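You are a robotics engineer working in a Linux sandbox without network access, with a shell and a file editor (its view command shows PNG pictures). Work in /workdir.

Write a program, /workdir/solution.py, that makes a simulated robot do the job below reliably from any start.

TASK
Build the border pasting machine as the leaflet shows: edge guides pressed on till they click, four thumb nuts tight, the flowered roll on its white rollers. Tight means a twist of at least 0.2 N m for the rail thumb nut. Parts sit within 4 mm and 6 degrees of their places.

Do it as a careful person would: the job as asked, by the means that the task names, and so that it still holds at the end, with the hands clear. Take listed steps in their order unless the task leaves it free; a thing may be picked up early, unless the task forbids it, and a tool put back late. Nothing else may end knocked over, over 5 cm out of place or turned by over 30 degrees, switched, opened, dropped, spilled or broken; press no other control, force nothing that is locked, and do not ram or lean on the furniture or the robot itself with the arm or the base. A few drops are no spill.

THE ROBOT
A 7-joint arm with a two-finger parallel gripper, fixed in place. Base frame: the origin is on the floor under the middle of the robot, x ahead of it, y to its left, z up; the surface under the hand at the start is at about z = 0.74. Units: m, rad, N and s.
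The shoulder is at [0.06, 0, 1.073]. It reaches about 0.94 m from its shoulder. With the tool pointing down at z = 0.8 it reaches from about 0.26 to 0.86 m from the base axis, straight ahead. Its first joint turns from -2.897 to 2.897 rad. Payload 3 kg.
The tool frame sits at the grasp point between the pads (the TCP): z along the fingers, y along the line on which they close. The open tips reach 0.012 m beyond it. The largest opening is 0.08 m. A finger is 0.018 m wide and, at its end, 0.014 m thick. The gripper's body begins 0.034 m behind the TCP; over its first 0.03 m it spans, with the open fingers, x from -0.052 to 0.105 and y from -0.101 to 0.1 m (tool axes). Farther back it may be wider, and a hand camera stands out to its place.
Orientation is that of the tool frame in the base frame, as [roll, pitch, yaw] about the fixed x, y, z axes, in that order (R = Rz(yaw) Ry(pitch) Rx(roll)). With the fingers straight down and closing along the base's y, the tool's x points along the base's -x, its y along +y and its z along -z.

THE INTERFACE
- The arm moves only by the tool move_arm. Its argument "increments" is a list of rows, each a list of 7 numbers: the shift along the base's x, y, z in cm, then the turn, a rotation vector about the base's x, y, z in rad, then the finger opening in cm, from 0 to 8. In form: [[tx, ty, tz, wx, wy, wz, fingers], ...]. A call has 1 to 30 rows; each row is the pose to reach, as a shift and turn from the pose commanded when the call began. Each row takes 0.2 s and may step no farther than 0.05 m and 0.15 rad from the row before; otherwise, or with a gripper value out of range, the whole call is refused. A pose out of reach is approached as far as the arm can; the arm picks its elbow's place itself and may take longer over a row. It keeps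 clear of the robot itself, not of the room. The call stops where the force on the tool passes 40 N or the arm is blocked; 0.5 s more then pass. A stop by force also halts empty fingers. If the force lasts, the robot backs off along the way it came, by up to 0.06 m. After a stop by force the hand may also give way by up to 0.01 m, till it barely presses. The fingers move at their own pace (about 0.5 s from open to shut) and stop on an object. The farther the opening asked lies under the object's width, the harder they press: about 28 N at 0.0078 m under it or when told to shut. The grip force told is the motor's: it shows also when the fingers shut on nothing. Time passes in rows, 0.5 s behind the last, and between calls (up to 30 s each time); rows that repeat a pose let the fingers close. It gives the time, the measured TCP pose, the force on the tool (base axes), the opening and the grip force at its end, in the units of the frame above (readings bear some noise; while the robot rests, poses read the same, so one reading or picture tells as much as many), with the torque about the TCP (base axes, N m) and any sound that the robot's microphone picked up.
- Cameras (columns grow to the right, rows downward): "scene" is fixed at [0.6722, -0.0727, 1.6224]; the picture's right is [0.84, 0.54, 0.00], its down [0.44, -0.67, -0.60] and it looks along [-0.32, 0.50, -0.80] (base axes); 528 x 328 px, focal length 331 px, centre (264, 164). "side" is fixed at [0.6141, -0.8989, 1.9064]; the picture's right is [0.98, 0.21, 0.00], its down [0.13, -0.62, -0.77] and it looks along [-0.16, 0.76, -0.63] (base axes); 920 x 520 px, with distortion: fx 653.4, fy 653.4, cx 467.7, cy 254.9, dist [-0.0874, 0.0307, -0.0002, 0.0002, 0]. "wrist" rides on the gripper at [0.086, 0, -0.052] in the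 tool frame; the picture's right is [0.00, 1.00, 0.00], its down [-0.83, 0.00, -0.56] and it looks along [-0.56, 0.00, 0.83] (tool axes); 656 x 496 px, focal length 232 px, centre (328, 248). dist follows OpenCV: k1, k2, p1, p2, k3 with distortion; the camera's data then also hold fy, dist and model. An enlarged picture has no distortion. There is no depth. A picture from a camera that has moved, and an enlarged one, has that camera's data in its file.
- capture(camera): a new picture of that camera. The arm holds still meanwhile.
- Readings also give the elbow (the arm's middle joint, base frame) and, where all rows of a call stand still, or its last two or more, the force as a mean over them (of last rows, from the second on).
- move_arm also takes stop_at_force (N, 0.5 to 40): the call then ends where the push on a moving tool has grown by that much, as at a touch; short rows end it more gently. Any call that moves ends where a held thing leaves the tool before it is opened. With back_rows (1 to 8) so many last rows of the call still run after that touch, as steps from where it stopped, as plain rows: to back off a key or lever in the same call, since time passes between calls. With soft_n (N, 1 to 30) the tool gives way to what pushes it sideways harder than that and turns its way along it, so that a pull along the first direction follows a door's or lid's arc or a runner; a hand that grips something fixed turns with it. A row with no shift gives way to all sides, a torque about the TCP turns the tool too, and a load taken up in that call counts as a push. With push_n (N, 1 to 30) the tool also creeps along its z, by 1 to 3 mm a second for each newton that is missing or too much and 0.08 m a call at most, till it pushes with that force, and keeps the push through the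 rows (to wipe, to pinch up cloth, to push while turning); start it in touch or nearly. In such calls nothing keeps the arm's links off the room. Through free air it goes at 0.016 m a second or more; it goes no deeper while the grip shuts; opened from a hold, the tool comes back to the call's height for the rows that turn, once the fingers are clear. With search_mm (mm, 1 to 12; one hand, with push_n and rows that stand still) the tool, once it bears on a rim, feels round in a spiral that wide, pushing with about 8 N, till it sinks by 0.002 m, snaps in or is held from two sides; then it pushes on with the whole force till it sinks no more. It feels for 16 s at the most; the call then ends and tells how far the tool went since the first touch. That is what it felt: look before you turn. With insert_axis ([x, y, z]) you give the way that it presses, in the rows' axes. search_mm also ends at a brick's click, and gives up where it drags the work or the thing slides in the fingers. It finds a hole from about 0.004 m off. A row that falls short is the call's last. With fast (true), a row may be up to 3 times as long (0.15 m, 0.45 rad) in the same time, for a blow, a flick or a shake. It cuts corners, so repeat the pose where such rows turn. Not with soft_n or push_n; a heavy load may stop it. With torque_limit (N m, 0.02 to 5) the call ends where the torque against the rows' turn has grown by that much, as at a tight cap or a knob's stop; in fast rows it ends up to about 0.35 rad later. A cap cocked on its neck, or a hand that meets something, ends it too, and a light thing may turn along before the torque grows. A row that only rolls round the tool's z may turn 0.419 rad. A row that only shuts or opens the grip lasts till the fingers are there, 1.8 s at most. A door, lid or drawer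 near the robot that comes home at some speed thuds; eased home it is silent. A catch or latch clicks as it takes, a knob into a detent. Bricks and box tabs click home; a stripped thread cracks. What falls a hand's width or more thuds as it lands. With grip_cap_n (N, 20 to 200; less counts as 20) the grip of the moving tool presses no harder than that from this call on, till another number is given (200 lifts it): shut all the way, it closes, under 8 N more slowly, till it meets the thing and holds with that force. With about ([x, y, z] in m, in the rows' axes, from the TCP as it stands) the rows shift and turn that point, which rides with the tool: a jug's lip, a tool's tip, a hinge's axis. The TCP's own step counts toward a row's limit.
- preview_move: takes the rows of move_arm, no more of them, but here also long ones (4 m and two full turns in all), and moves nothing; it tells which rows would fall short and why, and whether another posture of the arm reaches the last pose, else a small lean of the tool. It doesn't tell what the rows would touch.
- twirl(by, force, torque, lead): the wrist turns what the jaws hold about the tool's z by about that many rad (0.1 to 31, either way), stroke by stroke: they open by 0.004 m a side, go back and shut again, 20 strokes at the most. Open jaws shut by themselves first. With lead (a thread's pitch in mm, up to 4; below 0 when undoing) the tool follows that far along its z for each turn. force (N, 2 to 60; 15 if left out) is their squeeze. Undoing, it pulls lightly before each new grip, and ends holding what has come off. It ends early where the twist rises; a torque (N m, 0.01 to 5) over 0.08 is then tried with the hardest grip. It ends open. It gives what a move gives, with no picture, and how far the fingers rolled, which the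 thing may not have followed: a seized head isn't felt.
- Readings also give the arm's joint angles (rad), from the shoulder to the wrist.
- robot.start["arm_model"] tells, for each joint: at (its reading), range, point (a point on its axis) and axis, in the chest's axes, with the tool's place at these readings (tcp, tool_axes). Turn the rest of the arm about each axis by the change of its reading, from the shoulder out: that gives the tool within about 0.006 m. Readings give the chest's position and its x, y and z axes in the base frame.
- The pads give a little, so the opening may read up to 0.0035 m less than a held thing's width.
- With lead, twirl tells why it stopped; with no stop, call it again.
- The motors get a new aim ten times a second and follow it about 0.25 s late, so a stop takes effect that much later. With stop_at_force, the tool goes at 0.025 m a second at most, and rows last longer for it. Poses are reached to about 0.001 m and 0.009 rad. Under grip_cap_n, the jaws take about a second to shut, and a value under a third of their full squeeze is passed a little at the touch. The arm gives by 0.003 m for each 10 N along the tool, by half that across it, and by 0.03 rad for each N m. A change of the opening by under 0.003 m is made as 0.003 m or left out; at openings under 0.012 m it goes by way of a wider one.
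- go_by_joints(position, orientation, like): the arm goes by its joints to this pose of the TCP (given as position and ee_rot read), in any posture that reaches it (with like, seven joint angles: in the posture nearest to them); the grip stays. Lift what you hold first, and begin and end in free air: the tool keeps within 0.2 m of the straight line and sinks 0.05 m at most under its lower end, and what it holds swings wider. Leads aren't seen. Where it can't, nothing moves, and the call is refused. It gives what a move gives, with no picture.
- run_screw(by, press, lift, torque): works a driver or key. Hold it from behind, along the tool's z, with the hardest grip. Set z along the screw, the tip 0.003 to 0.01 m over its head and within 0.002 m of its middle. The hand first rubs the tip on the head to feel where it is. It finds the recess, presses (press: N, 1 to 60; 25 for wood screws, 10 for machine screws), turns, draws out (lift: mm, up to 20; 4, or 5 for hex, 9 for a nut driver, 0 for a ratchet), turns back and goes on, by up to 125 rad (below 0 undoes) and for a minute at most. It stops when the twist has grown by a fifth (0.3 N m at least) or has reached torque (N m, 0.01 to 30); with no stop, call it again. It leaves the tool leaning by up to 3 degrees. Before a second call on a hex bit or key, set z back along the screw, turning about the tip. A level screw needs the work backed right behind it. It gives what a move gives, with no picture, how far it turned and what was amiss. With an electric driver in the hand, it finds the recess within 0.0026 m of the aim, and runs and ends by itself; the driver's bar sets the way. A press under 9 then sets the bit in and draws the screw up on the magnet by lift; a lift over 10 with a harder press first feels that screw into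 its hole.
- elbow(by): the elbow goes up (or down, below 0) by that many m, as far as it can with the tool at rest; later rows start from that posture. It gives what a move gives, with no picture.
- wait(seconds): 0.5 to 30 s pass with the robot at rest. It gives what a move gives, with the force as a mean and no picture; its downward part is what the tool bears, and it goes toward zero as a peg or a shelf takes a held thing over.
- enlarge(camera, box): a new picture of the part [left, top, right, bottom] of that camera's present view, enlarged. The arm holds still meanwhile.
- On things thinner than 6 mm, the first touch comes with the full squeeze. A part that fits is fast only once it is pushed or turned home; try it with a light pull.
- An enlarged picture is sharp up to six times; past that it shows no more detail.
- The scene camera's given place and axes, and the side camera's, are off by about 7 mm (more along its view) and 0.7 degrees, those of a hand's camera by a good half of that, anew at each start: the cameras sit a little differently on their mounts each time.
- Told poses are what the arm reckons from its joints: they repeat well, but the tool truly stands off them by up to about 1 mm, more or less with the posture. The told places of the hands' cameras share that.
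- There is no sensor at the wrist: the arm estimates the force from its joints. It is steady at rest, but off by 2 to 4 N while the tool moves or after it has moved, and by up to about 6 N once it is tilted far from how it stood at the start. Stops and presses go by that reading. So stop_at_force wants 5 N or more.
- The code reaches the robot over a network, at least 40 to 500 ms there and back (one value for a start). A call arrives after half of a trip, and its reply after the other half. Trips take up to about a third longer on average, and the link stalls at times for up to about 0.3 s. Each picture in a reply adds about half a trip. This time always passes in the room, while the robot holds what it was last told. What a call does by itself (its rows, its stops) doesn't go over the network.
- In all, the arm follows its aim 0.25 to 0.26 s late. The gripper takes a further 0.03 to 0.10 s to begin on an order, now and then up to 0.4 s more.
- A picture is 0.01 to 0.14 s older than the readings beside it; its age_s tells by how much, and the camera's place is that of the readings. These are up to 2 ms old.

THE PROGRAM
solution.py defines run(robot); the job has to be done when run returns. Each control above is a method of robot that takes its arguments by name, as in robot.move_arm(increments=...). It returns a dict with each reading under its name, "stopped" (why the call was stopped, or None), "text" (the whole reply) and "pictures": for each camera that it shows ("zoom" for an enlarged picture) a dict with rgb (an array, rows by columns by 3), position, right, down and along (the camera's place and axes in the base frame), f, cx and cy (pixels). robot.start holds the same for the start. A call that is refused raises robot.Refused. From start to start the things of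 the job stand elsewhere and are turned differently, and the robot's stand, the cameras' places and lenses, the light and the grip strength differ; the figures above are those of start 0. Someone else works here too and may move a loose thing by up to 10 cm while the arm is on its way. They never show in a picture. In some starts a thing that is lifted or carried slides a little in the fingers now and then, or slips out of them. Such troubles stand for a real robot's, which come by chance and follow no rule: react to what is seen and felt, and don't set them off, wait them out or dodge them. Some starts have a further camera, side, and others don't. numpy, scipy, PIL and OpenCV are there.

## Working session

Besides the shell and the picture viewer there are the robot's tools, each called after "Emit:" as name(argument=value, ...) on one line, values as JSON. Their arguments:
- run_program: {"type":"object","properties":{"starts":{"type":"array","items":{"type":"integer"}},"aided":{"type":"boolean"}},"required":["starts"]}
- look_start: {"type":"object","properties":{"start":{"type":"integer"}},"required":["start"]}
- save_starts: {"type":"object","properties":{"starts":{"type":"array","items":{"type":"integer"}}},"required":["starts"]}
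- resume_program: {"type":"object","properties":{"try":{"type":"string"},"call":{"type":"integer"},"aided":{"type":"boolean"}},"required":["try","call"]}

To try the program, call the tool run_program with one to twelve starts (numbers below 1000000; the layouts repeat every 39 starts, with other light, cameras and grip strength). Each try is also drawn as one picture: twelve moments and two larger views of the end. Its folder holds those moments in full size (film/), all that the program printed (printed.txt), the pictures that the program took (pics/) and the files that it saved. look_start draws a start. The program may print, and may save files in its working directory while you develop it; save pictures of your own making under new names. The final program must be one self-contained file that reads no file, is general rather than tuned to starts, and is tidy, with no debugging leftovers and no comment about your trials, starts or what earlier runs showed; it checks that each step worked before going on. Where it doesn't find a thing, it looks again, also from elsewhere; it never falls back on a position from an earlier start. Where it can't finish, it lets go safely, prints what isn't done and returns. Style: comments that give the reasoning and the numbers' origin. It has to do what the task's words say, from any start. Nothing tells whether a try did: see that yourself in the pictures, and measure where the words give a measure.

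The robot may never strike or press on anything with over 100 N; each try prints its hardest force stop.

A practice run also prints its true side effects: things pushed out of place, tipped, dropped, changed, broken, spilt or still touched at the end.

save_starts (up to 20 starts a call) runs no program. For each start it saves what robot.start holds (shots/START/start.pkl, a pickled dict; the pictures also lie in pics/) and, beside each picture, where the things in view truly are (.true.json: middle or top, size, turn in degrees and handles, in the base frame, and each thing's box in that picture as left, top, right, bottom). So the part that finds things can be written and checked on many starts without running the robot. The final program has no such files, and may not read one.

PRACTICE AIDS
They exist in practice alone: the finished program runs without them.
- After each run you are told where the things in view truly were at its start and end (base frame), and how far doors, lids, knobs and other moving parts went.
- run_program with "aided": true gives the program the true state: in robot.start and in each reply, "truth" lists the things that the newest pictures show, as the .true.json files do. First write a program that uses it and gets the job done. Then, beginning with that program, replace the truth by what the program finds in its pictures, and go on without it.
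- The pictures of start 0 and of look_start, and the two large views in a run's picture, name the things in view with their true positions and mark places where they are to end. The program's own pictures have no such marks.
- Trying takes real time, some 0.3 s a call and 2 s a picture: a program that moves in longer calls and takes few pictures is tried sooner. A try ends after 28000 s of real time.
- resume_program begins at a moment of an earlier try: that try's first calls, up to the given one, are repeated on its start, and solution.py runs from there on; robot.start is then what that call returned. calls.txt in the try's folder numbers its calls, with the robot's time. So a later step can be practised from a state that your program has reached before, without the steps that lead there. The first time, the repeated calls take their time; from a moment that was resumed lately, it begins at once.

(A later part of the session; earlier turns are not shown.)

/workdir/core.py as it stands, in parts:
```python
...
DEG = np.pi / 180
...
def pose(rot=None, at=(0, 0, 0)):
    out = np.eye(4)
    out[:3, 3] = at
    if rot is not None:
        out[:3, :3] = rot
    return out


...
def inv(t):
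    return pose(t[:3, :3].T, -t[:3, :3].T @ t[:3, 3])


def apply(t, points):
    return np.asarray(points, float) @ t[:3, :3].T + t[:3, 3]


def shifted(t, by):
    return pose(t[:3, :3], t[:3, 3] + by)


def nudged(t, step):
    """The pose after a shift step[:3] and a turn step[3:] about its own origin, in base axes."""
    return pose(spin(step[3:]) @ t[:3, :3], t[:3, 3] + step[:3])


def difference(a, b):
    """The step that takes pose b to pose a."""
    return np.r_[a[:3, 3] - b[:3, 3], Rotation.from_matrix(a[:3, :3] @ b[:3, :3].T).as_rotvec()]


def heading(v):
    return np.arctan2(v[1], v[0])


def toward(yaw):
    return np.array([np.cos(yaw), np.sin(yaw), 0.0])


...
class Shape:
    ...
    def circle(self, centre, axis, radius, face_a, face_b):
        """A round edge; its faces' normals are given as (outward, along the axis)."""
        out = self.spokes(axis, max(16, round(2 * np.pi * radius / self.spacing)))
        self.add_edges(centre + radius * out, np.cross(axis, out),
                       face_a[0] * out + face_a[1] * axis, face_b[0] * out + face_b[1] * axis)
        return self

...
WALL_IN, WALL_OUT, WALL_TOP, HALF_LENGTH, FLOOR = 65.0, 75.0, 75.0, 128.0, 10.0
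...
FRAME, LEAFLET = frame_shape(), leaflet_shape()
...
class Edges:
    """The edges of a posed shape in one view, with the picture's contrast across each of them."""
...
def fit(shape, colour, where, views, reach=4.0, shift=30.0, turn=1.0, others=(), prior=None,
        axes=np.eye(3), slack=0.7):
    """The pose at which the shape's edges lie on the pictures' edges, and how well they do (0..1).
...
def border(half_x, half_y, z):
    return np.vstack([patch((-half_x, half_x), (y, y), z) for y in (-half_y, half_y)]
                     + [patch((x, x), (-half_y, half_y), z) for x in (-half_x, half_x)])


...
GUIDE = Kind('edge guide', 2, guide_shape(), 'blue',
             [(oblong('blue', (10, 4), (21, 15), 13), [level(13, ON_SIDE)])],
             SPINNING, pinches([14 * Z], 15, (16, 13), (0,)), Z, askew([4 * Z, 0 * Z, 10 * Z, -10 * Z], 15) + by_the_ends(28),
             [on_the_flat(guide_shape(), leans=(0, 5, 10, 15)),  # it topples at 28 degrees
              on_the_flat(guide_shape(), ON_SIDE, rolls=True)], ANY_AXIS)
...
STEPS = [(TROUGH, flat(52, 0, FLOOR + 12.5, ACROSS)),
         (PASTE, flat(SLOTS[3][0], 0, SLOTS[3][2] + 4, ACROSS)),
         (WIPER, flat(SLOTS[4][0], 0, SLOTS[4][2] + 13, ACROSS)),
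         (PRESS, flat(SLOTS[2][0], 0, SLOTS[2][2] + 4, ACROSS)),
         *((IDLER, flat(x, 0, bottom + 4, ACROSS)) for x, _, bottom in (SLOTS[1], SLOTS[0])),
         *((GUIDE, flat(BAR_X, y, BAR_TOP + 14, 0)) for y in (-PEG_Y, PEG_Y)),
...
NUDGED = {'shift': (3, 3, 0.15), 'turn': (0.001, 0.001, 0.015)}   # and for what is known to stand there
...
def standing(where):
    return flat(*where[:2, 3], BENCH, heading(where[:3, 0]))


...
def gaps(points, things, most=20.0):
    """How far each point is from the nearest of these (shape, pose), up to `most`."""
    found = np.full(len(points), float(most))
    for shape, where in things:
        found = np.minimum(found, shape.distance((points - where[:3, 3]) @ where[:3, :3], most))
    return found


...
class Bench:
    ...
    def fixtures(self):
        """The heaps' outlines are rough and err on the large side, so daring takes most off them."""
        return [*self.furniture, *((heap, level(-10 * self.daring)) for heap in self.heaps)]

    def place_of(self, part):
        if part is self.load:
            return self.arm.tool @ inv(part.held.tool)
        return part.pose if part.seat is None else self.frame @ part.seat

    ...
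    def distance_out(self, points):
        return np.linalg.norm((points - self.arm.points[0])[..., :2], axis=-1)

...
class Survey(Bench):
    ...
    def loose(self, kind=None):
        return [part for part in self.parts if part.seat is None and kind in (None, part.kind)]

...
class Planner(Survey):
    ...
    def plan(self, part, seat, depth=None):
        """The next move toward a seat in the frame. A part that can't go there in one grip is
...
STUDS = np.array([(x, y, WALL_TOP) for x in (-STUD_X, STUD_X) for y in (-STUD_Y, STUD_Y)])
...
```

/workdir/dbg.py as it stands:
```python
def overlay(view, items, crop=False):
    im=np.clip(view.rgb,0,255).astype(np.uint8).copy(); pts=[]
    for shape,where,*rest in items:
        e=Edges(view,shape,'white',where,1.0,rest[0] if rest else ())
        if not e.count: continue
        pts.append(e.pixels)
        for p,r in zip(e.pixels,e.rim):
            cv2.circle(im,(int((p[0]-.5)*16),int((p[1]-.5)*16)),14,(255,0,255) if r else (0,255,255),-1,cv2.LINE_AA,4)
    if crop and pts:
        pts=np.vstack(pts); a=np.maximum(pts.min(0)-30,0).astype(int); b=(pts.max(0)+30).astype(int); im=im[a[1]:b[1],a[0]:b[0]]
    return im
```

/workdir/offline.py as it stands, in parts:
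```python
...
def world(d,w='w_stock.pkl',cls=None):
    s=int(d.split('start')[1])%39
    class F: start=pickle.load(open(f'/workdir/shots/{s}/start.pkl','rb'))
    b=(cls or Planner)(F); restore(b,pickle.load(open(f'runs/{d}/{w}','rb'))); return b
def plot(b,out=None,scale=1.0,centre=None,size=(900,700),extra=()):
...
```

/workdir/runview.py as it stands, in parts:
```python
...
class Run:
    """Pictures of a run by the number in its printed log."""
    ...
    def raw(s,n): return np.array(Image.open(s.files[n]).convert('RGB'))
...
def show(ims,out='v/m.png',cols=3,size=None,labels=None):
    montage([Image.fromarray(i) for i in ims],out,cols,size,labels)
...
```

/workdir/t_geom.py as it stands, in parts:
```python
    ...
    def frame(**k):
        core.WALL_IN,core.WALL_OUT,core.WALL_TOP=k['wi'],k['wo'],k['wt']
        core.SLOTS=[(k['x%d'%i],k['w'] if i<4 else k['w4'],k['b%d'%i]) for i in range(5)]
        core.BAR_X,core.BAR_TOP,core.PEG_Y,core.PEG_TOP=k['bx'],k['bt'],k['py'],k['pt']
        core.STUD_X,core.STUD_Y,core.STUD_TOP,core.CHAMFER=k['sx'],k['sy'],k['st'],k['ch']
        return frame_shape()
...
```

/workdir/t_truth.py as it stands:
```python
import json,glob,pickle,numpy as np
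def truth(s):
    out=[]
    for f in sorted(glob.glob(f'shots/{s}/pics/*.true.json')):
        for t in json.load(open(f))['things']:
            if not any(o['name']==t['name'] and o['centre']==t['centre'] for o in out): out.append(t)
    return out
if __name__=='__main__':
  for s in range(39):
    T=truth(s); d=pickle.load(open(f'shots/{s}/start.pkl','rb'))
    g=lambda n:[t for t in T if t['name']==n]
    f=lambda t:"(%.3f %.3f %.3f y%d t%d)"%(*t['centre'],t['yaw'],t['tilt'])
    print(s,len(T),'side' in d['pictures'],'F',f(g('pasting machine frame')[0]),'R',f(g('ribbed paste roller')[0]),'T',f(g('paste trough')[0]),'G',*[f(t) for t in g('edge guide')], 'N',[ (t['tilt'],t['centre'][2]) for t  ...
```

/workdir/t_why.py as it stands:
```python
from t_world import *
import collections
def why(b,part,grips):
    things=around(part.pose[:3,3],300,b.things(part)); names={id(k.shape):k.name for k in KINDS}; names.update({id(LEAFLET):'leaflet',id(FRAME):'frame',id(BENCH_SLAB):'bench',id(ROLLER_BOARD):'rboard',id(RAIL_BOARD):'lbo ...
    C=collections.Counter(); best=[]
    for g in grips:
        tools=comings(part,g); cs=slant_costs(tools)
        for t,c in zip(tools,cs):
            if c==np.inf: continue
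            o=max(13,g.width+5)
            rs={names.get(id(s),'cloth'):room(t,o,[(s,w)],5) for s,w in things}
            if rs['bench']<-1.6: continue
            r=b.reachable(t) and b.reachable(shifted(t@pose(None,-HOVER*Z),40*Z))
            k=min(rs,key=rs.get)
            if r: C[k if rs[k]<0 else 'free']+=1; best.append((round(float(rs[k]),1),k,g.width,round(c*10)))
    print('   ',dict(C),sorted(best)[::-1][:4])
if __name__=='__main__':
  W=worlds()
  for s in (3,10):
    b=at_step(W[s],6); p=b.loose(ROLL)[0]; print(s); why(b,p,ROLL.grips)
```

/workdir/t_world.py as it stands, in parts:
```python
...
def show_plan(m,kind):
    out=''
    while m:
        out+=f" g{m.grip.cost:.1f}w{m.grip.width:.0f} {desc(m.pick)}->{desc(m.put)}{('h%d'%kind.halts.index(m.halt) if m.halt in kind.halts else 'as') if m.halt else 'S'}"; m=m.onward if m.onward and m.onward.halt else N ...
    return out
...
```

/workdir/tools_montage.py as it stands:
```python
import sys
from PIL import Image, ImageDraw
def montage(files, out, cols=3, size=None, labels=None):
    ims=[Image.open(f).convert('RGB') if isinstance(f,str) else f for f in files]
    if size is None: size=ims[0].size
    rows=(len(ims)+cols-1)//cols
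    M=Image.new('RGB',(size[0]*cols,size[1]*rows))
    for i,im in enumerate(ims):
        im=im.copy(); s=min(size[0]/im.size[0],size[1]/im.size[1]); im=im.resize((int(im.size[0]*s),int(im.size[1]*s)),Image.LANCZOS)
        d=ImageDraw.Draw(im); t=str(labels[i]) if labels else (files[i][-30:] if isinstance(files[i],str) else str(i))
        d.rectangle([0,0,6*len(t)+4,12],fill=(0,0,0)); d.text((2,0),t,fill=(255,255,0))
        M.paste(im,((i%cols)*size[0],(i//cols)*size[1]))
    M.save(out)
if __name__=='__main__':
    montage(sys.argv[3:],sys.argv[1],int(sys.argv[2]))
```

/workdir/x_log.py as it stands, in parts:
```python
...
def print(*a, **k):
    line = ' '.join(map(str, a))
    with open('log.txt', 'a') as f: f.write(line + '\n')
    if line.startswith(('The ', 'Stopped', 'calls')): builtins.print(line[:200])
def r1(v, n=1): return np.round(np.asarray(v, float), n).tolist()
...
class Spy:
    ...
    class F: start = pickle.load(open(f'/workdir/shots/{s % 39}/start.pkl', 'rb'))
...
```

Emit:
run_program(starts=[47,52,64,73,56,49])

```text
start 47: the program ran to its end; ended at 2215 s after 921 calls; force stops 0; side effects: none; picture: runs/028_start47/film.png
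truly, at the start (base frame, m): pasting machine frame middle [0.376, 0.404, 0.789], turned -42.0 degrees; ribbed paste roller middle [0.049, 0.636, 0.776], turned -44.0 degrees; press roller middle [0.091, 0.596, 0.764], turned -44.0 degrees; idler roller middle [0.125, 0.563, 0.762], turned -44.0 degrees; idler roller middle [0.158, 0.53, 0.762], turned -44.0 degrees; wiper bar middle [0.257, 0.503, 0.749], turned 67.0 degrees; flowered border roll middle [0.177, 0.714, 0.773], turned -44.0 degrees; paste trough middle [0.699, 0.294, 0.76], turned -61.0 degrees; keeper rail middle [0.54, 0.148, 0.76], turned -42.0 degrees; keeper rail middle [0.569, 0.18, 0.76], turned -42.0 degrees; edge guide middle [0.396, 0.587, 0.748], turned -3.0 degrees; edge guide middle [0.283, 0.613, 0.755], turned -77.0 degrees; rail thumb nut middle [0.59, 0.411, 0.747], turned 70.0 degrees; rail thumb nut middle [0.412, 0.18, 0.755], turned 70.0 degrees; rail thumb nut middle [0.525, 0.042, 0.753], turned 136.0 degrees; rail thumb nut middle [0.517, 0.305, 0.755], turned -121.0 degrees
truly, at the end (base frame, m): pasting machine frame middle [0.373, 0.402, 0.789], turned -43.0 degrees; ribbed paste roller middle [0.41, 0.369, 0.783], turned 137.0 degrees; press roller middle [0.39, 0.386, 0.803], turned -43.0 degrees; idler roller middle [0.309, 0.463, 0.79], turned -43.0 degrees; idler roller middle [0.34, 0.434, 0.79], turned -43.0 degrees; wiper bar middle [0.429, 0.351, 0.798], turned -43.0 degrees; flowered border roll middle [0.325, 0.448, 0.815], turned -43.0 degrees; paste trough middle [0.412, 0.368, 0.763], turned -43.0 degrees; keeper rail middle [0.421, 0.453, 0.819], turned -43.0 degrees; keeper rail middle [0.326, 0.352, 0.819], turned -43.0 degrees; edge guide middle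 [0.397, 0.452, 0.802], turned 166.0 degrees; edge guide middle [0.325, 0.374, 0.802], turned 40.0 degrees; rail thumb nut middle [0.24, 0.43, 0.83], turned 128.0 degrees; rail thumb nut middle [0.411, 0.272, 0.83], turned 102.0 degrees; rail thumb nut middle [0.506, 0.375, 0.83], turned 135.0 degrees; rail thumb nut middle [0.336, 0.532, 0.83], turned -149.0 degrees
The machine is built.
calls 921 real 3151 s

start 52: the program ran to its end; ended at 2602 s after 1007 calls; force stops 0; side effects: none; picture: runs/028_start52/film.png
truly, at the start (base frame, m): pasting machine frame middle [0.41, 0.525, 0.789], turned -145.0 degrees; ribbed paste roller middle [0.113, 0.767, 0.776], turned -52.0 degrees; press roller middle [0.149, 0.722, 0.764], turned -52.0 degrees; idler roller middle [0.179, 0.684, 0.762], turned -52.0 degrees; idler roller middle [0.207, 0.648, 0.762], turned -52.0 degrees; wiper bar middle [0.233, 0.548, 0.748], turned -89.0 degrees; flowered border roll middle [0.25, 0.827, 0.773], turned -52.0 degrees; paste trough middle [0.687, 0.422, 0.76], turned -137.0 degrees; keeper rail middle [0.566, 0.271, 0.76], turned -47.0 degrees; keeper rail middle [0.598, 0.301, 0.76], turned -47.0 degrees; edge guide middle [0.317, 0.711, 0.755], turned -47.0 degrees; edge guide middle [0.37, 0.729, 0.755], turned 55.0 degrees; rail thumb nut middle [0.465, 0.272, 0.755], turned -29.0 degrees; rail thumb nut middle [0.694, 0.272, 0.755], turned 11.0 degrees; rail thumb nut middle [0.613, 0.367, 0.755], turned -146.0 degrees; rail thumb nut middle [0.556, 0.452, 0.75], turned 39.0 degrees
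truly, at the end (base frame, m): pasting machine frame middle [0.41, 0.524, 0.789], turned -146.0 degrees; ribbed paste roller middle [0.369, 0.496, 0.783], turned -146.0 degrees; press roller middle [0.391, 0.511, 0.803], turned -146.0 degrees; idler roller middle [0.483, 0.574, 0.79], turned 34.0 degrees; idler roller middle [0.449, 0.55, 0.79], turned 35.0 degrees; wiper bar middle [0.348, 0.482, 0.798], turned 34.0 degrees; flowered border roll middle [0.466, 0.562, 0.815], turned -146.0 degrees; paste trough middle [0.368, 0.496, 0.763], turned -146.0 degrees; keeper rail middle [0.371, 0.581, 0.819], turned -145.0 degrees; keeper rail middle [0.45, 0.466, 0.819], turned -146.0 degrees; edge guide middle [0.454, 0.489, 0.802], turned 154.0 degrees; edge guide middle [0.394, 0.577, 0.802], turned 37.0 degrees; rail thumb nut middle [0.275, 0.516, 0.83], turned -30.0 degrees; rail thumb nut middle [0.546, 0.532, 0.83], turned 23.0 degrees; rail thumb nut middle [0.467, 0.647, 0.83], turned -143.0 degrees; rail thumb nut middle [0.354, 0.401, 0.83], turned 112.0 degrees
The machine is built.
calls 1007 real 3536 s

start 64: the program ran to its end; ended at 1434 s after 629 calls; force stops 0; side effects: none; picture: runs/028_start64/film.png
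truly, at the start (base frame, m): pasting machine frame middle [0.483, 0.362, 0.789], turned -43.0 degrees; ribbed paste roller middle [0.172, 0.627, 0.776], turned -52.0 degrees; press roller middle [0.208, 0.582, 0.764], turned -52.0 degrees; idler roller middle [0.238, 0.544, 0.762], turned -52.0 degrees; idler roller middle [0.266, 0.508, 0.762], turned -52.0 degrees; wiper bar middle [0.427, 0.562, 0.761], turned 150.0 degrees; flowered border roll middle [0.309, 0.687, 0.773], turned -52.0 degrees; paste trough middle [0.814, 0.189, 0.76], turned 55.0 degrees; keeper rail middle [0.661, 0.123, 0.76], turned -43.0 degrees; keeper rail middle [0.69, 0.155, 0.76], turned -43.0 degrees; edge guide middle [0.341, 0.413, 0.747], turned 122.0 degrees; edge guide middle [0.418, 0.675, 0.748], turned 60.0 degrees; rail thumb nut middle [0.675, 0.35, 0.753], turned 49.0 degrees; rail thumb nut middle [0.717, 0.267, 0.755], turned 57.0 degrees; rail thumb nut middle [0.567, 0.094, 0.749], turned -169.0 degrees; rail thumb nut middle [0.682, 0.212, 0.755], turned -123.0 degrees
truly, at the end (base frame, m): pasting machine frame middle [0.483, 0.362, 0.789], turned -43.0 degrees; ribbed paste roller middle [0.52, 0.328, 0.783], turned -43.0 degrees; press roller middle [0.5, 0.346, 0.803], turned -43.0 degrees; idler roller middle [0.419, 0.423, 0.79], turned -43.0 degrees; idler roller middle [0.45, 0.393, 0.79], turned -43.0 degrees; wiper bar middle [0.539, 0.311, 0.798], turned 137.0 degrees; flowered border roll middle [0.309, 0.687, 0.773], turned -52.0 degrees; paste trough middle [0.521, 0.327, 0.763], turned 136.0 degrees; keeper rail middle [0.661, 0.123, 0.76], turned -43.0 degrees; keeper rail middle [0.69, 0.155, 0.76], turned -43.0 degrees; edge guide middle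 [0.341, 0.413, 0.747], turned 122.0 degrees; edge guide middle [0.435, 0.334, 0.802], turned 78.0 degrees; rail thumb nut middle [0.675, 0.35, 0.753], turned 49.0 degrees; rail thumb nut middle [0.717, 0.267, 0.755], turned 57.0 degrees; rail thumb nut middle [0.567, 0.094, 0.749], turned -169.0 degrees; rail thumb nut middle [0.682, 0.212, 0.755], turned -123.0 degrees
Stopped: the edge guide could not be built in. Not built in: edge guide, rail, rail, thumb nut, thumb nut, thumb nut, thumb nut, flowered roll
calls 629 real 1598 s

start 73: the program ran to its end; ended at 2258 s after 899 calls; force stops 0; side effects: none; picture: runs/028_start73/film.png
truly, at the start (base frame, m): pasting machine frame middle [0.491, 0.497, 0.789], turned -137.0 degrees; ribbed paste roller middle [0.149, 0.745, 0.776], turned -47.0 degrees; press roller middle [0.188, 0.702, 0.764], turned -47.0 degrees; idler roller middle [0.221, 0.667, 0.762], turned -47.0 degrees; idler roller middle [0.252, 0.633, 0.762], turned -47.0 degrees; wiper bar middle [0.285, 0.597, 0.764], turned -47.0 degrees; flowered border roll middle [0.282, 0.815, 0.773], turned -47.0 degrees; paste trough middle [0.755, 0.28, 0.76], turned -138.0 degrees; keeper rail middle [0.611, 0.228, 0.76], turned -46.0 degrees; keeper rail middle [0.642, 0.258, 0.76], turned -46.0 degrees; edge guide middle [0.376, 0.725, 0.755], turned 11.0 degrees; edge guide middle [0.411, 0.733, 0.755], turned 158.0 degrees; rail thumb nut middle [0.645, 0.434, 0.755], turned 91.0 degrees; rail thumb nut middle [0.492, 0.289, 0.755], turned 86.0 degrees; rail thumb nut middle [0.685, 0.469, 0.747], turned 0.0 degrees; rail thumb nut middle [0.675, 0.338, 0.755], turned -36.0 degrees
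truly, at the end (base frame, m): pasting machine frame middle [0.489, 0.497, 0.789], turned -137.0 degrees; ribbed paste roller middle [0.453, 0.462, 0.783], turned 43.0 degrees; press roller middle [0.473, 0.481, 0.803], turned 43.0 degrees; idler roller middle [0.554, 0.558, 0.79], turned 43.0 degrees; idler roller middle [0.524, 0.528, 0.79], turned 43.0 degrees; wiper bar middle [0.435, 0.445, 0.798], turned 43.0 degrees; flowered border roll middle [0.538, 0.544, 0.815], turned 43.0 degrees; paste trough middle [0.453, 0.461, 0.763], turned 43.0 degrees; keeper rail middle [0.442, 0.548, 0.819], turned -137.0 degrees; keeper rail middle [0.538, 0.446, 0.819], turned -137.0 degrees; edge guide middle [0.465, 0.547, 0.802], turned 10.0 degrees; edge guide middle [0.537, 0.469, 0.802], turned 2.0 degrees; rail thumb nut middle [0.357, 0.469, 0.83], turned 66.0 degrees; rail thumb nut middle [0.622, 0.525, 0.83], turned 75.0 degrees; rail thumb nut middle [0.453, 0.367, 0.83], turned -58.0 degrees; rail thumb nut middle [0.526, 0.627, 0.83], turned -77.0 degrees
The machine is built.
calls 899 real 3205 s

start 56: the program ran to its end; ended at 2279 s after 942 calls; force stops 0; side effects: none; picture: runs/028_start56/film.png
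truly, at the start (base frame, m): pasting machine frame middle [0.455, 0.545, 0.789], turned -133.0 degrees; ribbed paste roller middle [0.107, 0.721, 0.776], turned -45.0 degrees; press roller middle [0.148, 0.68, 0.764], turned -45.0 degrees; idler roller middle [0.182, 0.646, 0.762], turned -45.0 degrees; idler roller middle [0.214, 0.613, 0.762], turned -45.0 degrees; wiper bar middle [0.248, 0.579, 0.764], turned -45.0 degrees; flowered border roll middle [0.237, 0.796, 0.773], turned -45.0 degrees; paste trough middle [0.768, 0.276, 0.76], turned -88.0 degrees; keeper rail middle [0.614, 0.217, 0.76], turned -45.0 degrees; keeper rail middle [0.645, 0.247, 0.76], turned -45.0 degrees; edge guide middle [0.308, 0.591, 0.753], turned -52.0 degrees; edge guide middle [0.343, 0.716, 0.755], turned -118.0 degrees; rail thumb nut middle [0.608, 0.354, 0.755], turned 53.0 degrees; rail thumb nut middle [0.661, 0.334, 0.755], turned -140.0 degrees; rail thumb nut middle [0.636, 0.404, 0.755], turned -37.0 degrees; rail thumb nut middle [0.525, 0.221, 0.755], turned 16.0 degrees
truly, at the end (base frame, m): pasting machine frame middle [0.446, 0.527, 0.789], turned -135.0 degrees; ribbed paste roller middle [0.41, 0.492, 0.783], turned 45.0 degrees; press roller middle [0.429, 0.511, 0.803], turned 45.0 degrees; idler roller middle [0.508, 0.59, 0.79], turned 45.0 degrees; idler roller middle [0.478, 0.56, 0.79], turned 45.0 degrees; wiper bar middle [0.392, 0.474, 0.798], turned 45.0 degrees; flowered border roll middle [0.493, 0.575, 0.815], turned 45.0 degrees; paste trough middle [0.41, 0.491, 0.763], turned -135.0 degrees; keeper rail middle [0.496, 0.478, 0.819], turned 45.0 degrees; keeper rail middle [0.396, 0.577, 0.819], turned -135.0 degrees; edge guide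 middle [0.494, 0.501, 0.802], turned 5.0 degrees; edge guide middle [0.42, 0.576, 0.802], turned 0.0 degrees; rail thumb nut middle [0.478, 0.659, 0.83], turned 28.0 degrees; rail thumb nut middle [0.413, 0.396, 0.83], turned -166.0 degrees; rail thumb nut middle [0.314, 0.495, 0.83], turned -71.0 degrees; rail thumb nut middle [0.577, 0.56, 0.83], turned -8.0 degrees
The machine is built.
calls 942 real 3129 s

start 49: the program ran to its end; ended at 2434 s after 867 calls; force stops 0; side effects: none; picture: runs/028_start49/film.png
truly, at the start (base frame, m): pasting machine frame middle [0.492, 0.444, 0.789], turned 74.0 degrees; ribbed paste roller middle [0.147, 0.678, 0.776], turned -43.0 degrees; press roller middle [0.19, 0.638, 0.764], turned -43.0 degrees; idler roller middle [0.225, 0.605, 0.762], turned -43.0 degrees; idler roller middle [0.259, 0.574, 0.762], turned -43.0 degrees; wiper bar middle [0.294, 0.541, 0.764], turned -43.0 degrees; flowered border roll middle [0.274, 0.758, 0.773], turned -43.0 degrees; paste trough middle [0.831, 0.311, 0.76], turned 113.0 degrees; keeper rail middle [0.662, 0.207, 0.76], turned -46.0 degrees; keeper rail middle [0.692, 0.237, 0.76], turned -46.0 degrees; edge guide middle [0.363, 0.76, 0.747], turned 41.0 degrees; edge guide middle [0.46, 0.693, 0.747], turned -137.0 degrees; rail thumb nut middle [0.672, 0.334, 0.755], turned -122.0 degrees; rail thumb nut middle [0.549, 0.217, 0.755], turned -82.0 degrees; rail thumb nut middle [0.731, 0.262, 0.755], turned -39.0 degrees; rail thumb nut middle [0.629, 0.124, 0.751], turned -91.0 degrees
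truly, at the end (base frame, m): pasting machine frame middle [0.491, 0.443, 0.789], turned 74.0 degrees; ribbed paste roller middle [0.504, 0.491, 0.783], turned 74.0 degrees; press roller middle [0.498, 0.466, 0.803], turned 74.0 degrees; idler roller middle [0.467, 0.359, 0.79], turned 74.0 degrees; idler roller middle [0.478, 0.399, 0.79], turned 74.0 degrees; wiper bar middle [0.51, 0.517, 0.798], turned 75.0 degrees; flowered border roll middle [0.473, 0.379, 0.815], turned 74.0 degrees; paste trough middle [0.504, 0.494, 0.763], turned -105.0 degrees; keeper rail middle [0.559, 0.425, 0.819], turned -106.0 degrees; keeper rail middle [0.424, 0.462, 0.819], turned -106.0 degrees; edge guide middle [0.435, 0.442, 0.802], turned 174.0 degrees; edge guide middle [0.537, 0.414, 0.802], turned 175.0 degrees; rail thumb nut middle [0.589, 0.536, 0.83], turned -112.0 degrees; rail thumb nut middle [0.527, 0.313, 0.83], turned -73.0 degrees; rail thumb nut middle [0.392, 0.35, 0.83], turned -27.0 degrees; rail thumb nut middle [0.454, 0.574, 0.83], turned -77.0 degrees
The machine is built.
calls 867 real 3267 s
```

```bash
cd /workdir
sed -i "s/m=re.match(r'   tighten (\\\\S+) (\\\\\[.\*\\\\\]) (\\\\S+)',l)/m=re.match(r'   tighten (\\\\S+) (\\\\[.*\\\\]) (\\\\S+)',l)/" digest.py; python digest.py 028 12
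```

```text
028_start47 The machine is built. calls 921 real 3151 s |  {} boards 2 fixtures 3  grip gives tw [0.34, 0.32, 0.43, 0.43]
   minq {'find_leaflet': (0.78, 'white', '27'), 'check_part': (0.66, 'brass', '718'), 'grip': (0.47, '6', '401'), 'fit_frame': (0.74, 'green', '673'), 'check_seat': (0.73, 'black', '305')}
  s2 wiper g7.2 [3.3 x-1 y-3 o31] [0.4 x-60 y0 o34] halt0 daring 1.6 call 207 7s at [257.0, 503.0, 749.0]
  s6 slid pic386 q=0.83 d=[0.5, -0.0, 0.2] r=[-0.1, 21.1, 0.5] w=27.5 imprint
  s6 edge guide: the edge guide has slid too far in the fingers
  s13 search
028_start49 The machine is built. calls 867 real 3267 s |  {} boards 2 fixtures 3  grip gives tw [0.53, 0.5, 0.5, 0.55]
   minq {'find_leaflet': (0.77, 'white', '27'), 'check_part': (0.65, 'brass', '753'), 'grip': (0.58, '7', '437'), 'fit_frame': (0.66, 'green', '568'), 'check_seat': (0.67, 'white', '536')}
  s8 slid pic526 q=0.85 d=[-0.0, -0.1, -3.7] r=[-0.6, -1.9, 0.1] w=15.5 imprint
  s10 search
  s11 search
028_start52 The machine is built. calls 1007 real 3536 s |  {} boards 2 fixtures 3  grip gives tw [0.38, 0.38, 0.29, 0.42]
   minq {'find_leaflet': (0.79, 'white', '27'), 'check_part': (0.69, 'brass', '888'), 'grip': (0.1, '13', '896'), 'fit_frame': (0.49, 'green', '776'), 'check_seat': (0.73, 'black', '327')}
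  s12 search
  s13 thumb nut: the thumb nut lies otherwise than was planned for
  s13 thumb nut: the arm was held up on its way (stopped in row 9: the held thing left the tool; the commanded pose is now the measured one)
028_start56 The machine is built. calls 942 real 3129 s |  {} boards 2 fixtures 3  grip gives tw [0.58, 0.47, 0.51, 0.66]
   minq {'find_leaflet': (0.73, 'white', '27'), 'fit_frame': (0.71, 'green', '912'), 'check_part': (0.71, 'brass', '682'), 'grip': (0.63, '3', '262'), 'check_seat': (0.71, 'black', '283')}
  s0 draw: r 800 [-13.1, -20.8, 0.0] call 136
  s2 slid pic241 q=0.85 d=[-0.2, 0.1, 3.1] r=[0.1, 1.0, -0.1] w=3.0 imprint
  s5 white roller: the arm was held up on its way (stopped in row 3: the held thing left the tool; the commanded pose is now the measured one)
  s6 edge guide: the arm was held up on its way (stopped in row 9: the held thing left the tool; the commanded pose is now the measured one)
  s8 rail: the arm was held up on its way (stopped in row 11: the held thing left the tool; the commanded pose is now the measured one)
  s9 rail: the rail met something 24 mm over its place
  s9 slid pic661 q=0.91 d=[8.1, 0.1, 0.8] r=[0.1, -0.4, -0.1] w=15.2 imprint
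028_start64 Stopped: the edge guide  calls 629 real 1598 s |  {} boards 2 fixtures 3  grip  tw []
   minq {'find_leaflet': (0.86, 'white', '27'), 'check_part': (0.81, 'blue', '376'), 'grip': (0.67, '3', '245'), 'fit_frame': (0.79, 'green', '153'), 'check_seat': (0.76, 'black', '266')}
  s7 edge guide: no edge guide was found that the fingers can get at
  s7 edge guide: no edge guide was found that the fingers can get at
  s7 edge guide: no edge guide was found that the fingers can get at
  s7 edge guide: no edge guide was found that the fingers can get at
  s7 edge guide: no edge guide was found that the fingers can get at
  s7 edge guide: no edge guide was found that the fingers can get at
  s7 edge guide: no edge guide was found that the fingers can get at
  s7 edge guide: no edge guide was found that the fingers can get at
  s7 edge guide: no edge guide was found that the fingers can get at
  s7 edge guide: no edge guide was found that the fingers can get at
  s7 edge guide: no edge guide was found that the fingers can get at
  s7 edge guide: no edge guide was found that the fingers can get at
  ... 4 more
028_start73 The machine is built. calls 899 real 3205 s |  {} boards 2 fixtures 3  grip gives tw [0.59, 0.5, 0.52, 0.52]
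   minq {'find_leaflet': (0.74, 'white', '27'), 'check_part': (0.38, 'brass', '588'), 'grip': (0.53, '13', '791'), 'fit_frame': (0.69, 'green', '866'), 'check_seat': (0.69, 'black', '271')}
  s7 edge guide: the arm was held up on its way (stopped in row 7: the held thing left the tool; the commanded pose is now the measured one)
  s10 thumb nut: the thumb nut is not where it was
```

```bash
cd /workdir && cat > t_64.py <<'EOF'
from t_why import *
d='028_start64'
R=Run(d); b=world(d,'w_7.pkl',Job)
g=b.loose(GUIDE)[0]; print(r1(inv(b.frame)@g.pose,2))
why(b,g,GUIDE.grips+GUIDE.turning_grips)
ns=sorted(R.files)
show([plot(b,scale=2.0,centre=g.pose[:3,3]),R.raw(ns[-1]),R.raw(ns[-2])],cols=3,size=(600,450))
EOF
python t_64.py; grep -n 'edge guide g' runs/028_start64/log.txt
```

```text
[[-0.0, 0.97, -0.26, -139.1], [0.0, -0.26, -0.97, -60.02], [-1.0, -0.0, -0.0, 8.22], [0.0, 0.0, 0.0, 1.0]]
    {'white roller': 43, 'frame': 100} [(-8.1, 'frame', 15, 22), (-8.1, 'frame', 15, 14), (-8.3, 'frame', 15, 10), (-8.4, 'frame', 15, 14)]
98:edge guide g2.0 [2.3 x10 y0 o20] [0.0 x0 y0 o23] halt1 daring 0.0 call 330 11s at [418.0, 675.0, 748.0]
112:edge guide g0.0 [0.0 x0 y0 o27] [0.9 x0 y0 o23] seat daring 0.0 call 373 0s at [622.0, 94.0, 762.0]
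```

View /workdir/v/m.png

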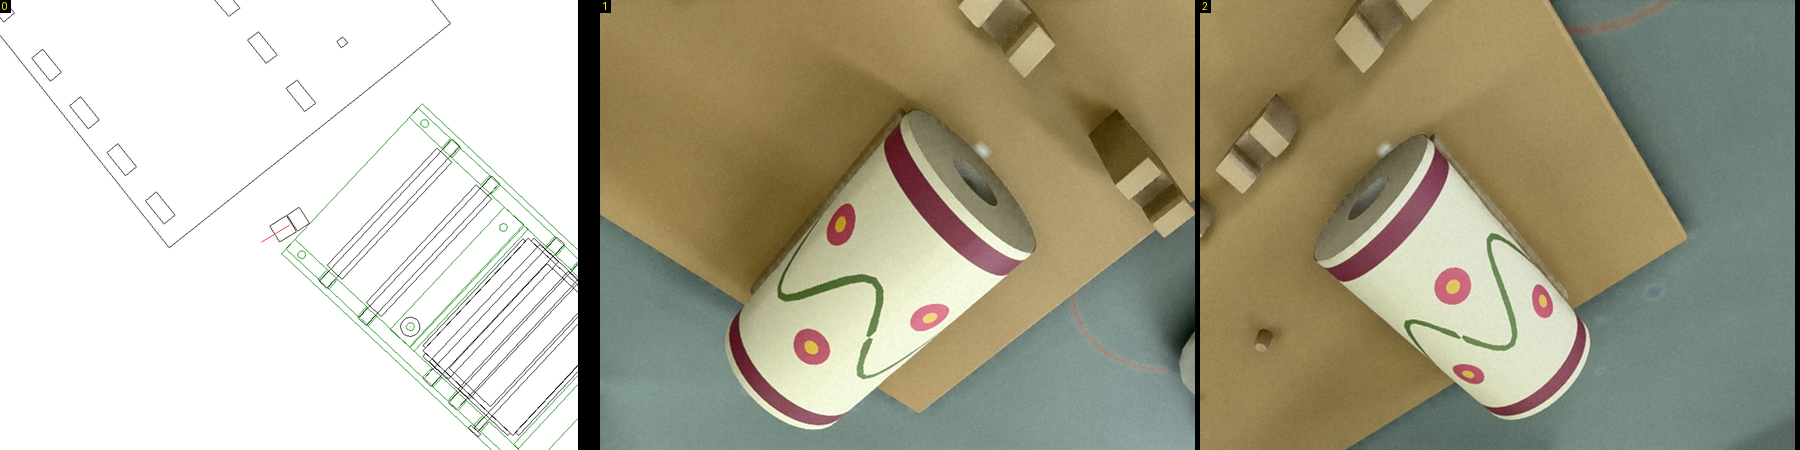

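```bash
cd /workdir && for s in 52 56 73; do echo "-- $s"; grep -B3 -A7 'left the tool; the commanded pose is now the measured one)' runs/028_start$s/log.txt | grep -v 'fit check_part\|board\|fit_frame\|learn$' | cut -c1-170; done
```

```text
-- 52
   grip pic864 q=0.91 d=[-0.0, -0.0, 0.0] r=[0.0, 0.0, -0.0] w=25.1 imprint
   #865 move_arm rows=17 {} t=2151 z=853.7 F=[-0.5, -1.0, -1.1] w=16.4 q3=0.08 stopped in row 9: the held thing left the tool; the commanded pose is now the measured one 
thumb nut: the arm was held up on its way (stopped in row 9: the held thing left the tool; the commanded pose is now the measured one)
   fit recognise brass pic873 n=2 q=0.37 d=[0.0, 0.0, 0.0] r=[-0.5, 0.5, -0.3]
   fit recognise brass pic885 n=2 q=0.79 d=[-0.0, -0.0, 0.1] r=[-4.6, 5.5, -14.0]
thumb nut g2.0 [5.3 x0 y37 o33] [0.0 x0 y10 o33] halt0 daring 0.0 call 885 2s at [416.0, 418.0, 749.0]
   grip pic899 q=0.84 d=[-1.0, 0.1, 0.6] r=[0.7, -0.9, 0.1] w=25.1 model
-- 56
   grip pic329 q=0.87 d=[0.0, 0.0, -0.0] r=[0.0, 0.0, -0.0] w=15.0 imprint
   #330 move_arm rows=21 {} t=630 z=810.1 F=[-0.8, 0.8, 0.4] w=6.2 q3=0.29 stopped in row 3: the held thing left the tool; the commanded pose is now the measured one 
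white roller: the arm was held up on its way (stopped in row 3: the held thing left the tool; the commanded pose is now the measured one)
   fit recognise white pic338 n=2 q=0.32 d=[0.1, -0.1, -0.5] r=[-11.6, -10.8, -0.3]
   fit recognise white pic350 n=2 q=0.93 d=[0.0, -0.0, 0.0] r=[-1.4, -1.4, -0.0]
white roller g0.0 [0.2 x0 y0 o28] [0.0 x0 y0 o24] seat daring 0.0 call 350 0s at [184.0, 645.0, 763.0]
--
   grip pic424 q=0.85 d=[-0.1, -0.0, 0.1] r=[-0.0, 0.2, 0.0] w=13.8 imprint
   #425 move_arm rows=28 {} t=790 z=832.5 F=[0.3, 0.5, -0.6] w=6.6 q3=0.64 stopped in row 9: the held thing left the tool; the commanded pose is now the measured one 
edge guide: the arm was held up on its way (stopped in row 9: the held thing left the tool; the commanded pose is now the measured one)
   fit recognise blue pic433 n=2 q=0.49 d=[-1.0, 1.8, -1.0] r=[-15.7, -15.0, -12.2]
   fit recognise blue pic445 n=2 q=0.88 d=[-0.0, -0.0, 0.0] r=[0.0, -0.0, -9.4]
edge guide g0.0 [0.0 x0 y0 o27] [0.9 x0 y0 o23] seat daring 0.0 call 445 0s at [581.0, 213.0, 762.0]
   grip pic459 q=0.84 d=[0.3, 0.0, -0.2] r=[-0.2, -0.2, 0.0] w=14.0 imprint
--
   grip pic579 q=0.94 d=[0.0, 0.0, 0.8] r=[0.0, 0.5, -0.0] w=15.4 imprint
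   #580 move_arm rows=25 {} t=1054 z=850.3 F=[-0.4, -1.5, -0.3] w=7.6 q3=-0.08 stopped in row 11: the held thing left the tool; the commanded pose is now the measured on 
rail: the arm was held up on its way (stopped in row 11: the held thing left the tool; the commanded pose is now the measured one)
   fit recognise white pic588 n=2 q=0.18 d=[-0.2, -0.1, -0.1] r=[-0.7, 3.0, -0.1]
   fit recognise white pic600 n=2 q=0.85 d=[0.1, -0.2, 0.0] r=[0.1, -0.0, 0.0]
rail g0.0 [0.2 x-1 y0 o28] [0.9 x0 y0 o24] seat daring 0.0 call 600 0s at [645.0, 246.0, 760.0]
-- 73
   grip pic429 q=0.91 d=[-0.0, -0.0, 0.0] r=[0.0, -0.0, 0.0] w=27.5 imprint
   #430 move_arm rows=28 {} t=836 z=795.1 F=[1.4, 0.6, 0.1] w=18.7 q3=0.87 stopped in row 7: the held thing left the tool; the commanded pose is now the measured one 
edge guide: the arm was held up on its way (stopped in row 7: the held thing left the tool; the commanded pose is now the measured one)
   fit recognise blue pic438 n=2 q=0.87 d=[0.0, -0.0, 0.0] r=[-24.8, 16.5, 0.1]
edge guide g1.0 [0.5 x0 y0 o40] [0.0 x0 y0 o36] halt1 daring 0.0 call 438 5s at [398.0, 723.0, 755.0]
   grip pic453 q=0.89 d=[0.1, -0.0, -0.0] r=[-0.1, 0.0, 0.1] w=27.5 imprint
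```

```bash
cd /workdir && cat > t_64.py <<'EOF'
from t_why import *
d='028_start64'
b=world(d,'w_7.pkl',Job)
g=b.loose(GUIDE)[0]; F=b.frame.copy()
things = [*b.fixtures[1:], *b.boards.items(), *((p.kind.shape, p.pose) for p in b.loose() if p is not g)]
foot = apply(F, border(HALF_LENGTH, 80, 5))
for dist in (20,40):
  for a in range(0,360,45):
    slide=dist*toward(heading(F[:3,0])+a*DEG)
    free=min(gaps(foot+s*slide,things).min() for s in (.25,.5,.75,1))
    if free<2 or a in (135,180,225): print(dist,a,'blocked'); continue
    b.frame=shifted(F,slide); t=time.time(); m=b.plan(g,STEPS[7][1]); print(dist,a,round(free),round(b.distance_out(apply(b.frame,STUDS)).max()),show_plan(m,GUIDE),'%.0fs'%(time.time()-t),flush=True)
b.frame=F; P=g.pose.copy()
for a in (-15,-8,8,15,30,-30):
    g.pose=nudged(P,np.r_[0,0,0,0,0,a*DEG]); print('skew',a); why(b,g,GUIDE.turning_grips)
EOF
timeout 560 python t_64.py
```

```text
20 0 13 654  3s
20 45 16 666  3s
20 90 14 667  3s
20 135 blocked
20 180 blocked
20 225 blocked
20 270 20 629  3s
20 315 19 639  3s
40 0 blocked
40 45 3 683  g2.0w15 [2.3 x10 y0 o20]->[0.0 x0 y0 o23]h1 g1.0w15 [4.0 x0 y-20 o27]->[1.1 x0 y55 o23]h0 4s
40 90 13 687  g2.0w15 [2.5 x-10 y0 o20]->[0.0 x0 y0 o23]h1 g3.4w15 [4.6 x0 y30 o27]->[0.1 x0 y-45 o23]h0 4s
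40 135 blocked
40 180 blocked
40 225 blocked
40 270 20 610  3s
40 315 5 630  3s
skew -15
    {'frame': 110, 'white roller': 6} [(-7.7, 'frame', 15, 14), (-7.9, 'frame', 15, 14), (-7.9, 'frame', 15, 10), (-8.0, 'frame', 15, 10)]
skew -8
    {'white roller': 21, 'frame': 113} [(-7.7, 'frame', 15, 14), (-7.9, 'frame', 15, 22), (-8.1, 'frame', 15, 14), (-8.2, 'frame', 15, 14)]
skew 8
    {'white roller': 82, 'frame': 84} [(-4.6, 'frame', 15, 22), (-7.5, 'frame', 15, 10), (-7.5, 'frame', 15, 10), (-7.7, 'frame', 28, 30)]
skew 15
    {'white roller': 90, 'frame': 107} [(-2.9, 'frame', 15, 14), (-2.9, 'frame', 15, 14), (-4.0, 'frame', 15, 22), (-4.4, 'frame', 15, 22)]
skew 30
    {'white roller': 94, 'frame': 96, 'edge guide': 6} [(-2.3, 'frame', 15, 14), (-3.3, 'frame', 15, 14), (-3.5, 'frame', 15, 22), (-3.9, 'frame', 15, 22)]
skew -30
    {'frame': 117, 'white roller': 20, 'rboard': 11} [(-3.4, 'frame', 28, 20), (-3.5, 'frame', 15, 14), (-3.8, 'frame', 15, 14), (-4.0, 'rboard', 28, 30)]
```

```bash
cd /workdir && sed -n '/== step 9/,/== step 10/p' runs/028_start56/log.txt | cut -c1-150; grep -B4 -A8 'pic776' runs/028_start52/log.txt | cut -c1-150; python runview.py 028_start56 $(grep -A12 '== step 9' runs/028_start56/log.txt | grep -o 'grip pic[0-9]*' | tr -dc '0-9\n' | head -3) 661
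```

```text
== step 9 rail from call 632
rail g1.8 [1.0 x2 y3 o28] [0.5 x0 y8 o24] seat daring 0.0 call 632 0s at [583.0, 362.0, 750.0]
   fit check_part white pic636 n=1 q=0.94 d=[-6.3, -0.1, 3.9] r=[1.7, 0.4, -2.6]
   fit check_part white pic639 n=2 q=0.90 d=[-6.0, -0.5, 3.7] r=[1.8, 0.5, -2.6]
   board [0.2, -0.3, 0.3]
   grip pic644 q=0.80 d=[-0.1, 0.6, -1.1] r=[0.4, -1.0, 0.2] w=15.4 learn
   grip pic647 q=0.88 d=[0.0, 0.0, 0.4] r=[-0.0, 0.0, -0.0] w=15.4 imprint
   fit fit_frame green pic650 n=1 q=0.75 d=[-0.1, 0.2, 0.1] r=[0.0, -0.0, 0.1]
   fit fit_frame green pic653 n=2 q=0.83 d=[-0.1, 0.0, 0.2] r=[0.0, -0.0, -0.0]
   grip pic655 q=0.88 d=[0.0, 0.1, 0.4] r=[0.1, -0.1, -0.1] w=15.2 imprint
   #657 move_arm rows=22 {'stop_at_force': 7.0} t=1178 z=852.8 F=[-1.0, 0.6, 1.1] w=15.2 q3=-0.14 stopped in row 8: the force on the tool changed by a
   lowered [0.5, 0.5, 23.7] F [-1.0, 0.6, 1.1]
rail: the rail met something 24 mm over its place
rail g0.0 [0.0 x-1 y8 o7] [0.5 x-1 y9 o24] seat daring 0.0 call 658 0s at [577.0, 362.0, 754.0]
   grip pic661 q=0.91 d=[8.1, 0.1, 0.8] r=[0.1, -0.4, -0.1] w=15.2 imprint
   fit fit_frame green pic664 n=1 q=0.83 d=[-0.1, -0.0, 0.1] r=[0.0, -0.0, 0.1]
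   fit fit_frame green pic667 n=2 q=0.87 d=[0.1, 0.0, 0.2] r=[0.1, -0.0, -0.1]
   grip pic669 q=0.92 d=[-0.0, -0.0, 0.3] r=[-0.1, 0.2, -0.0] w=15.2 imprint
   lowered [0.5, -0.1, 0.1] F [-0.3, 0.6, 0.0]
   fit fit_frame green pic679 n=2 q=0.83 d=[0.3, 0.1, 0.1] r=[0.1, -0.0, -0.1]
   fit check_seat white pic679 n=2 q=0.78 d=[0.7, 0.6, 0.4] r=[0.3, 0.1, 0.1]
== step 10 thumb nut from call 679
   board [0.7, -0.7, -0.9]
   grip pic767 q=0.79 d=[0.1, 0.4, -0.0] r=[0.4, 0.7, -0.0] w=24.8 learn
   grip pic770 q=0.91 d=[-0.0, -0.0, 0.0] r=[0.0, 0.0, -0.0] w=24.8 imprint
   fit fit_frame green pic773 n=1 q=0.68 d=[-1.0, 0.0, 0.1] r=[-0.0, 0.0, 0.5]
   fit fit_frame green pic776 n=2 q=0.49 d=[2.1, -2.3, 0.1] r=[0.0, -0.1, -0.5]
   grip pic778 q=0.91 d=[-0.1, -0.0, 0.1] r=[0.1, -0.1, -0.0] w=24.8 imprint
   #780 move_arm rows=15 {'stop_at_force': 7.0} t=1850 z=854.4 F=[-1.7, -0.3, 0.0] w=24.8 q3=0.47 stopped in row 7: the force on the tool changed by a
   #781 move_arm rows=3 {'push_n': 8, 'search_mm': 3, 'insert_axis': [0, 0, -1]} t=1857 z=844.6 F=[-1.6, 0.6, 0.6] w=24.5 q3=0.45 stopped in row 3: it
   lowered [-0.9, -0.5, 5.7] F [-1.6, 0.6, 0.6]
   #783 twirl rows=0 {'by': 31, 'lead': 1.0, 'torque': 0.25} t=1922 z=841.5 F=[-2.0, -1.7, -0.2] w=38.7 q3=-0.51  ['mean force: [-2.09, -1.64, -0.05]'
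   #784 twirl rows=0 {'by': 31, 'lead': 1.0, 'torque': 0.25} t=1984 z=837.9 F=[0.4, -0.7, -0.6] w=38.7 q3=-0.54  ['mean force: [0.39, -0.93, -0.72]', 
   #785 twirl rows=0 {'by': 31, 'lead': 1.0, 'torque': 0.25} t=2017 z=837.5 F=[-0.3, -1.4, -1.3] w=38.7 q3=0.25 the twist at the wrist rose to the tor
   tighten -0.07 [0.13, 0.07, 0.1, -0.01, -0.14, -0.04, 0.03, 0.09, 0.1, 0.1, 0.19, 0.19, 0.15, 0.22, 0.16, 0.14] gives 0.29
```

View /workdir/v/m.png

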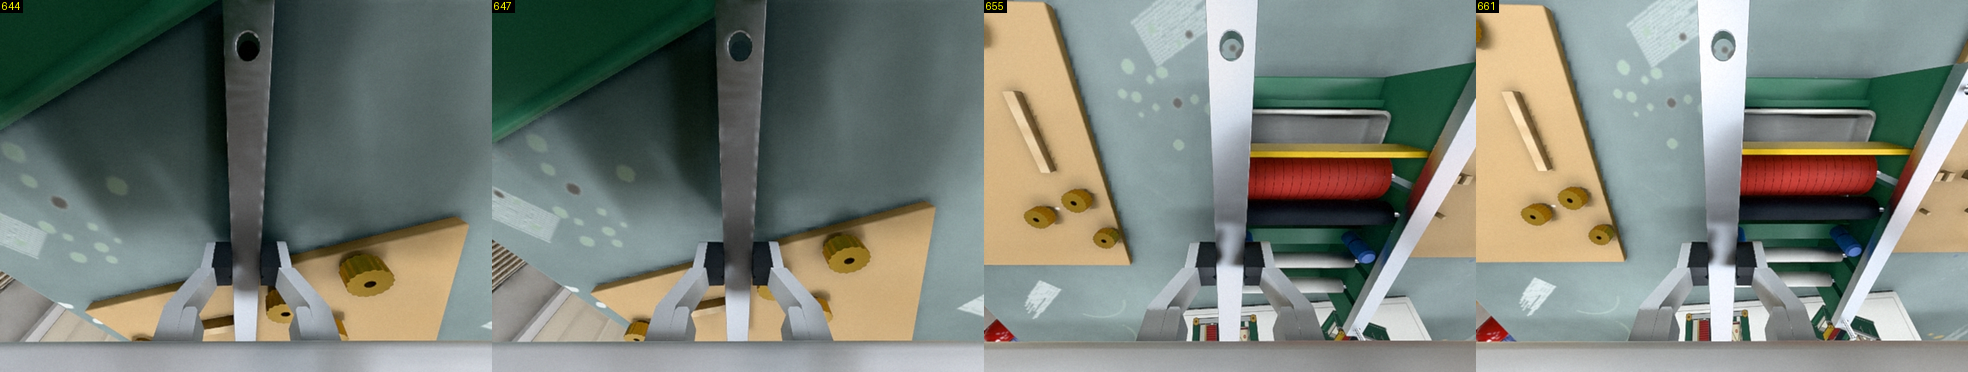

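```bash
cd /workdir && sed -n '/== step 11/,/pic776/p' runs/028_start52/log.txt | grep 'frame\|step' | cut -c1-120; sed -n '/pic776/,$p' runs/028_start52/log.txt | grep 'frame\|step' | head -4 | cut -c1-120; cat > t_52.py <<'EOF'
from offline import *
d='028_start52'
R=Run(d); b=world(d,'w_12.pkl',Job)
others=[(p.kind.shape,b.place_of(p)) for p in b.parts if p.seat is not None]
ims=[]
for ns in ([773],[776],[773,776]):
    vs=[R(n) for n in ns]
    for reach in (6,3):
        w,q=fit(FRAME,'green',standing(b.frame),vs,reach,others=others,slack=0.15,**NUDGED); print(ns,reach,round(q,2),r1(difference(w,b.frame)*[1,1,1,57,57,57]))
for n in (773,776):
    v=R(n); im=R.raw(n).copy(); e=Edges(v,FRAME,'green',b.frame,1.0,others)
    for p in e.pixels: cv2.circle(im,(int(p[0]),int(p[1])),1,(255,0,255),-1)
    ims.append(im)
show(ims,cols=2)
EOF
python t_52.py
```

```text
== step 11 thumb nut from call 670
   fit fit_frame green pic687 n=1 q=0.76 d=[1.6, 0.9, -0.3] r=[-0.0, -0.0, 0.3]
   fit fit_frame green pic690 n=2 q=0.78 d=[0.2, -0.1, -0.4] r=[-0.0, -0.0, -0.0]
   fit fit_frame green pic729 n=2 q=0.77 d=[-0.1, -0.3, -0.1] r=[-0.1, 0.0, -0.1]
== step 12 thumb nut from call 729
   fit fit_frame green pic773 n=1 q=0.68 d=[-1.0, 0.0, 0.1] r=[-0.0, 0.0, 0.5]
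   fit fit_frame green pic776 n=2 q=0.49 d=[2.1, -2.3, 0.1] r=[0.0, -0.1, -0.5]
   fit fit_frame green pic776 n=2 q=0.49 d=[2.1, -2.3, 0.1] r=[0.0, -0.1, -0.5]
   fit fit_frame green pic816 n=2 q=0.68 d=[-0.3, -1.7, 0.0] r=[-0.0, -0.1, -0.0]
== step 13 thumb nut from call 816
   fit fit_frame green pic930 n=1 q=0.84 d=[0.9, 1.5, 0.0] r=[0.0, -0.1, 0.2]
[773] 6 0.68 [-1.0, 0.0, 0.1, 0.0, 0.0, 0.5]
[773] 3 0.69 [-1.0, 0.0, 0.1, 0.0, 0.0, 0.5]
[776] 6 0.58 [1.0, -1.5, 0.2, 0.1, -0.0, -0.2]
[776] 3 0.59 [1.1, -1.6, 0.2, 0.1, -0.0, -0.1]
[773, 776] 6 0.6 [0.8, -1.6, 0.1, -0.0, -0.0, -0.2]
[773, 776] 3 0.61 [0.8, -1.5, 0.1, 0.0, -0.0, -0.3]
```

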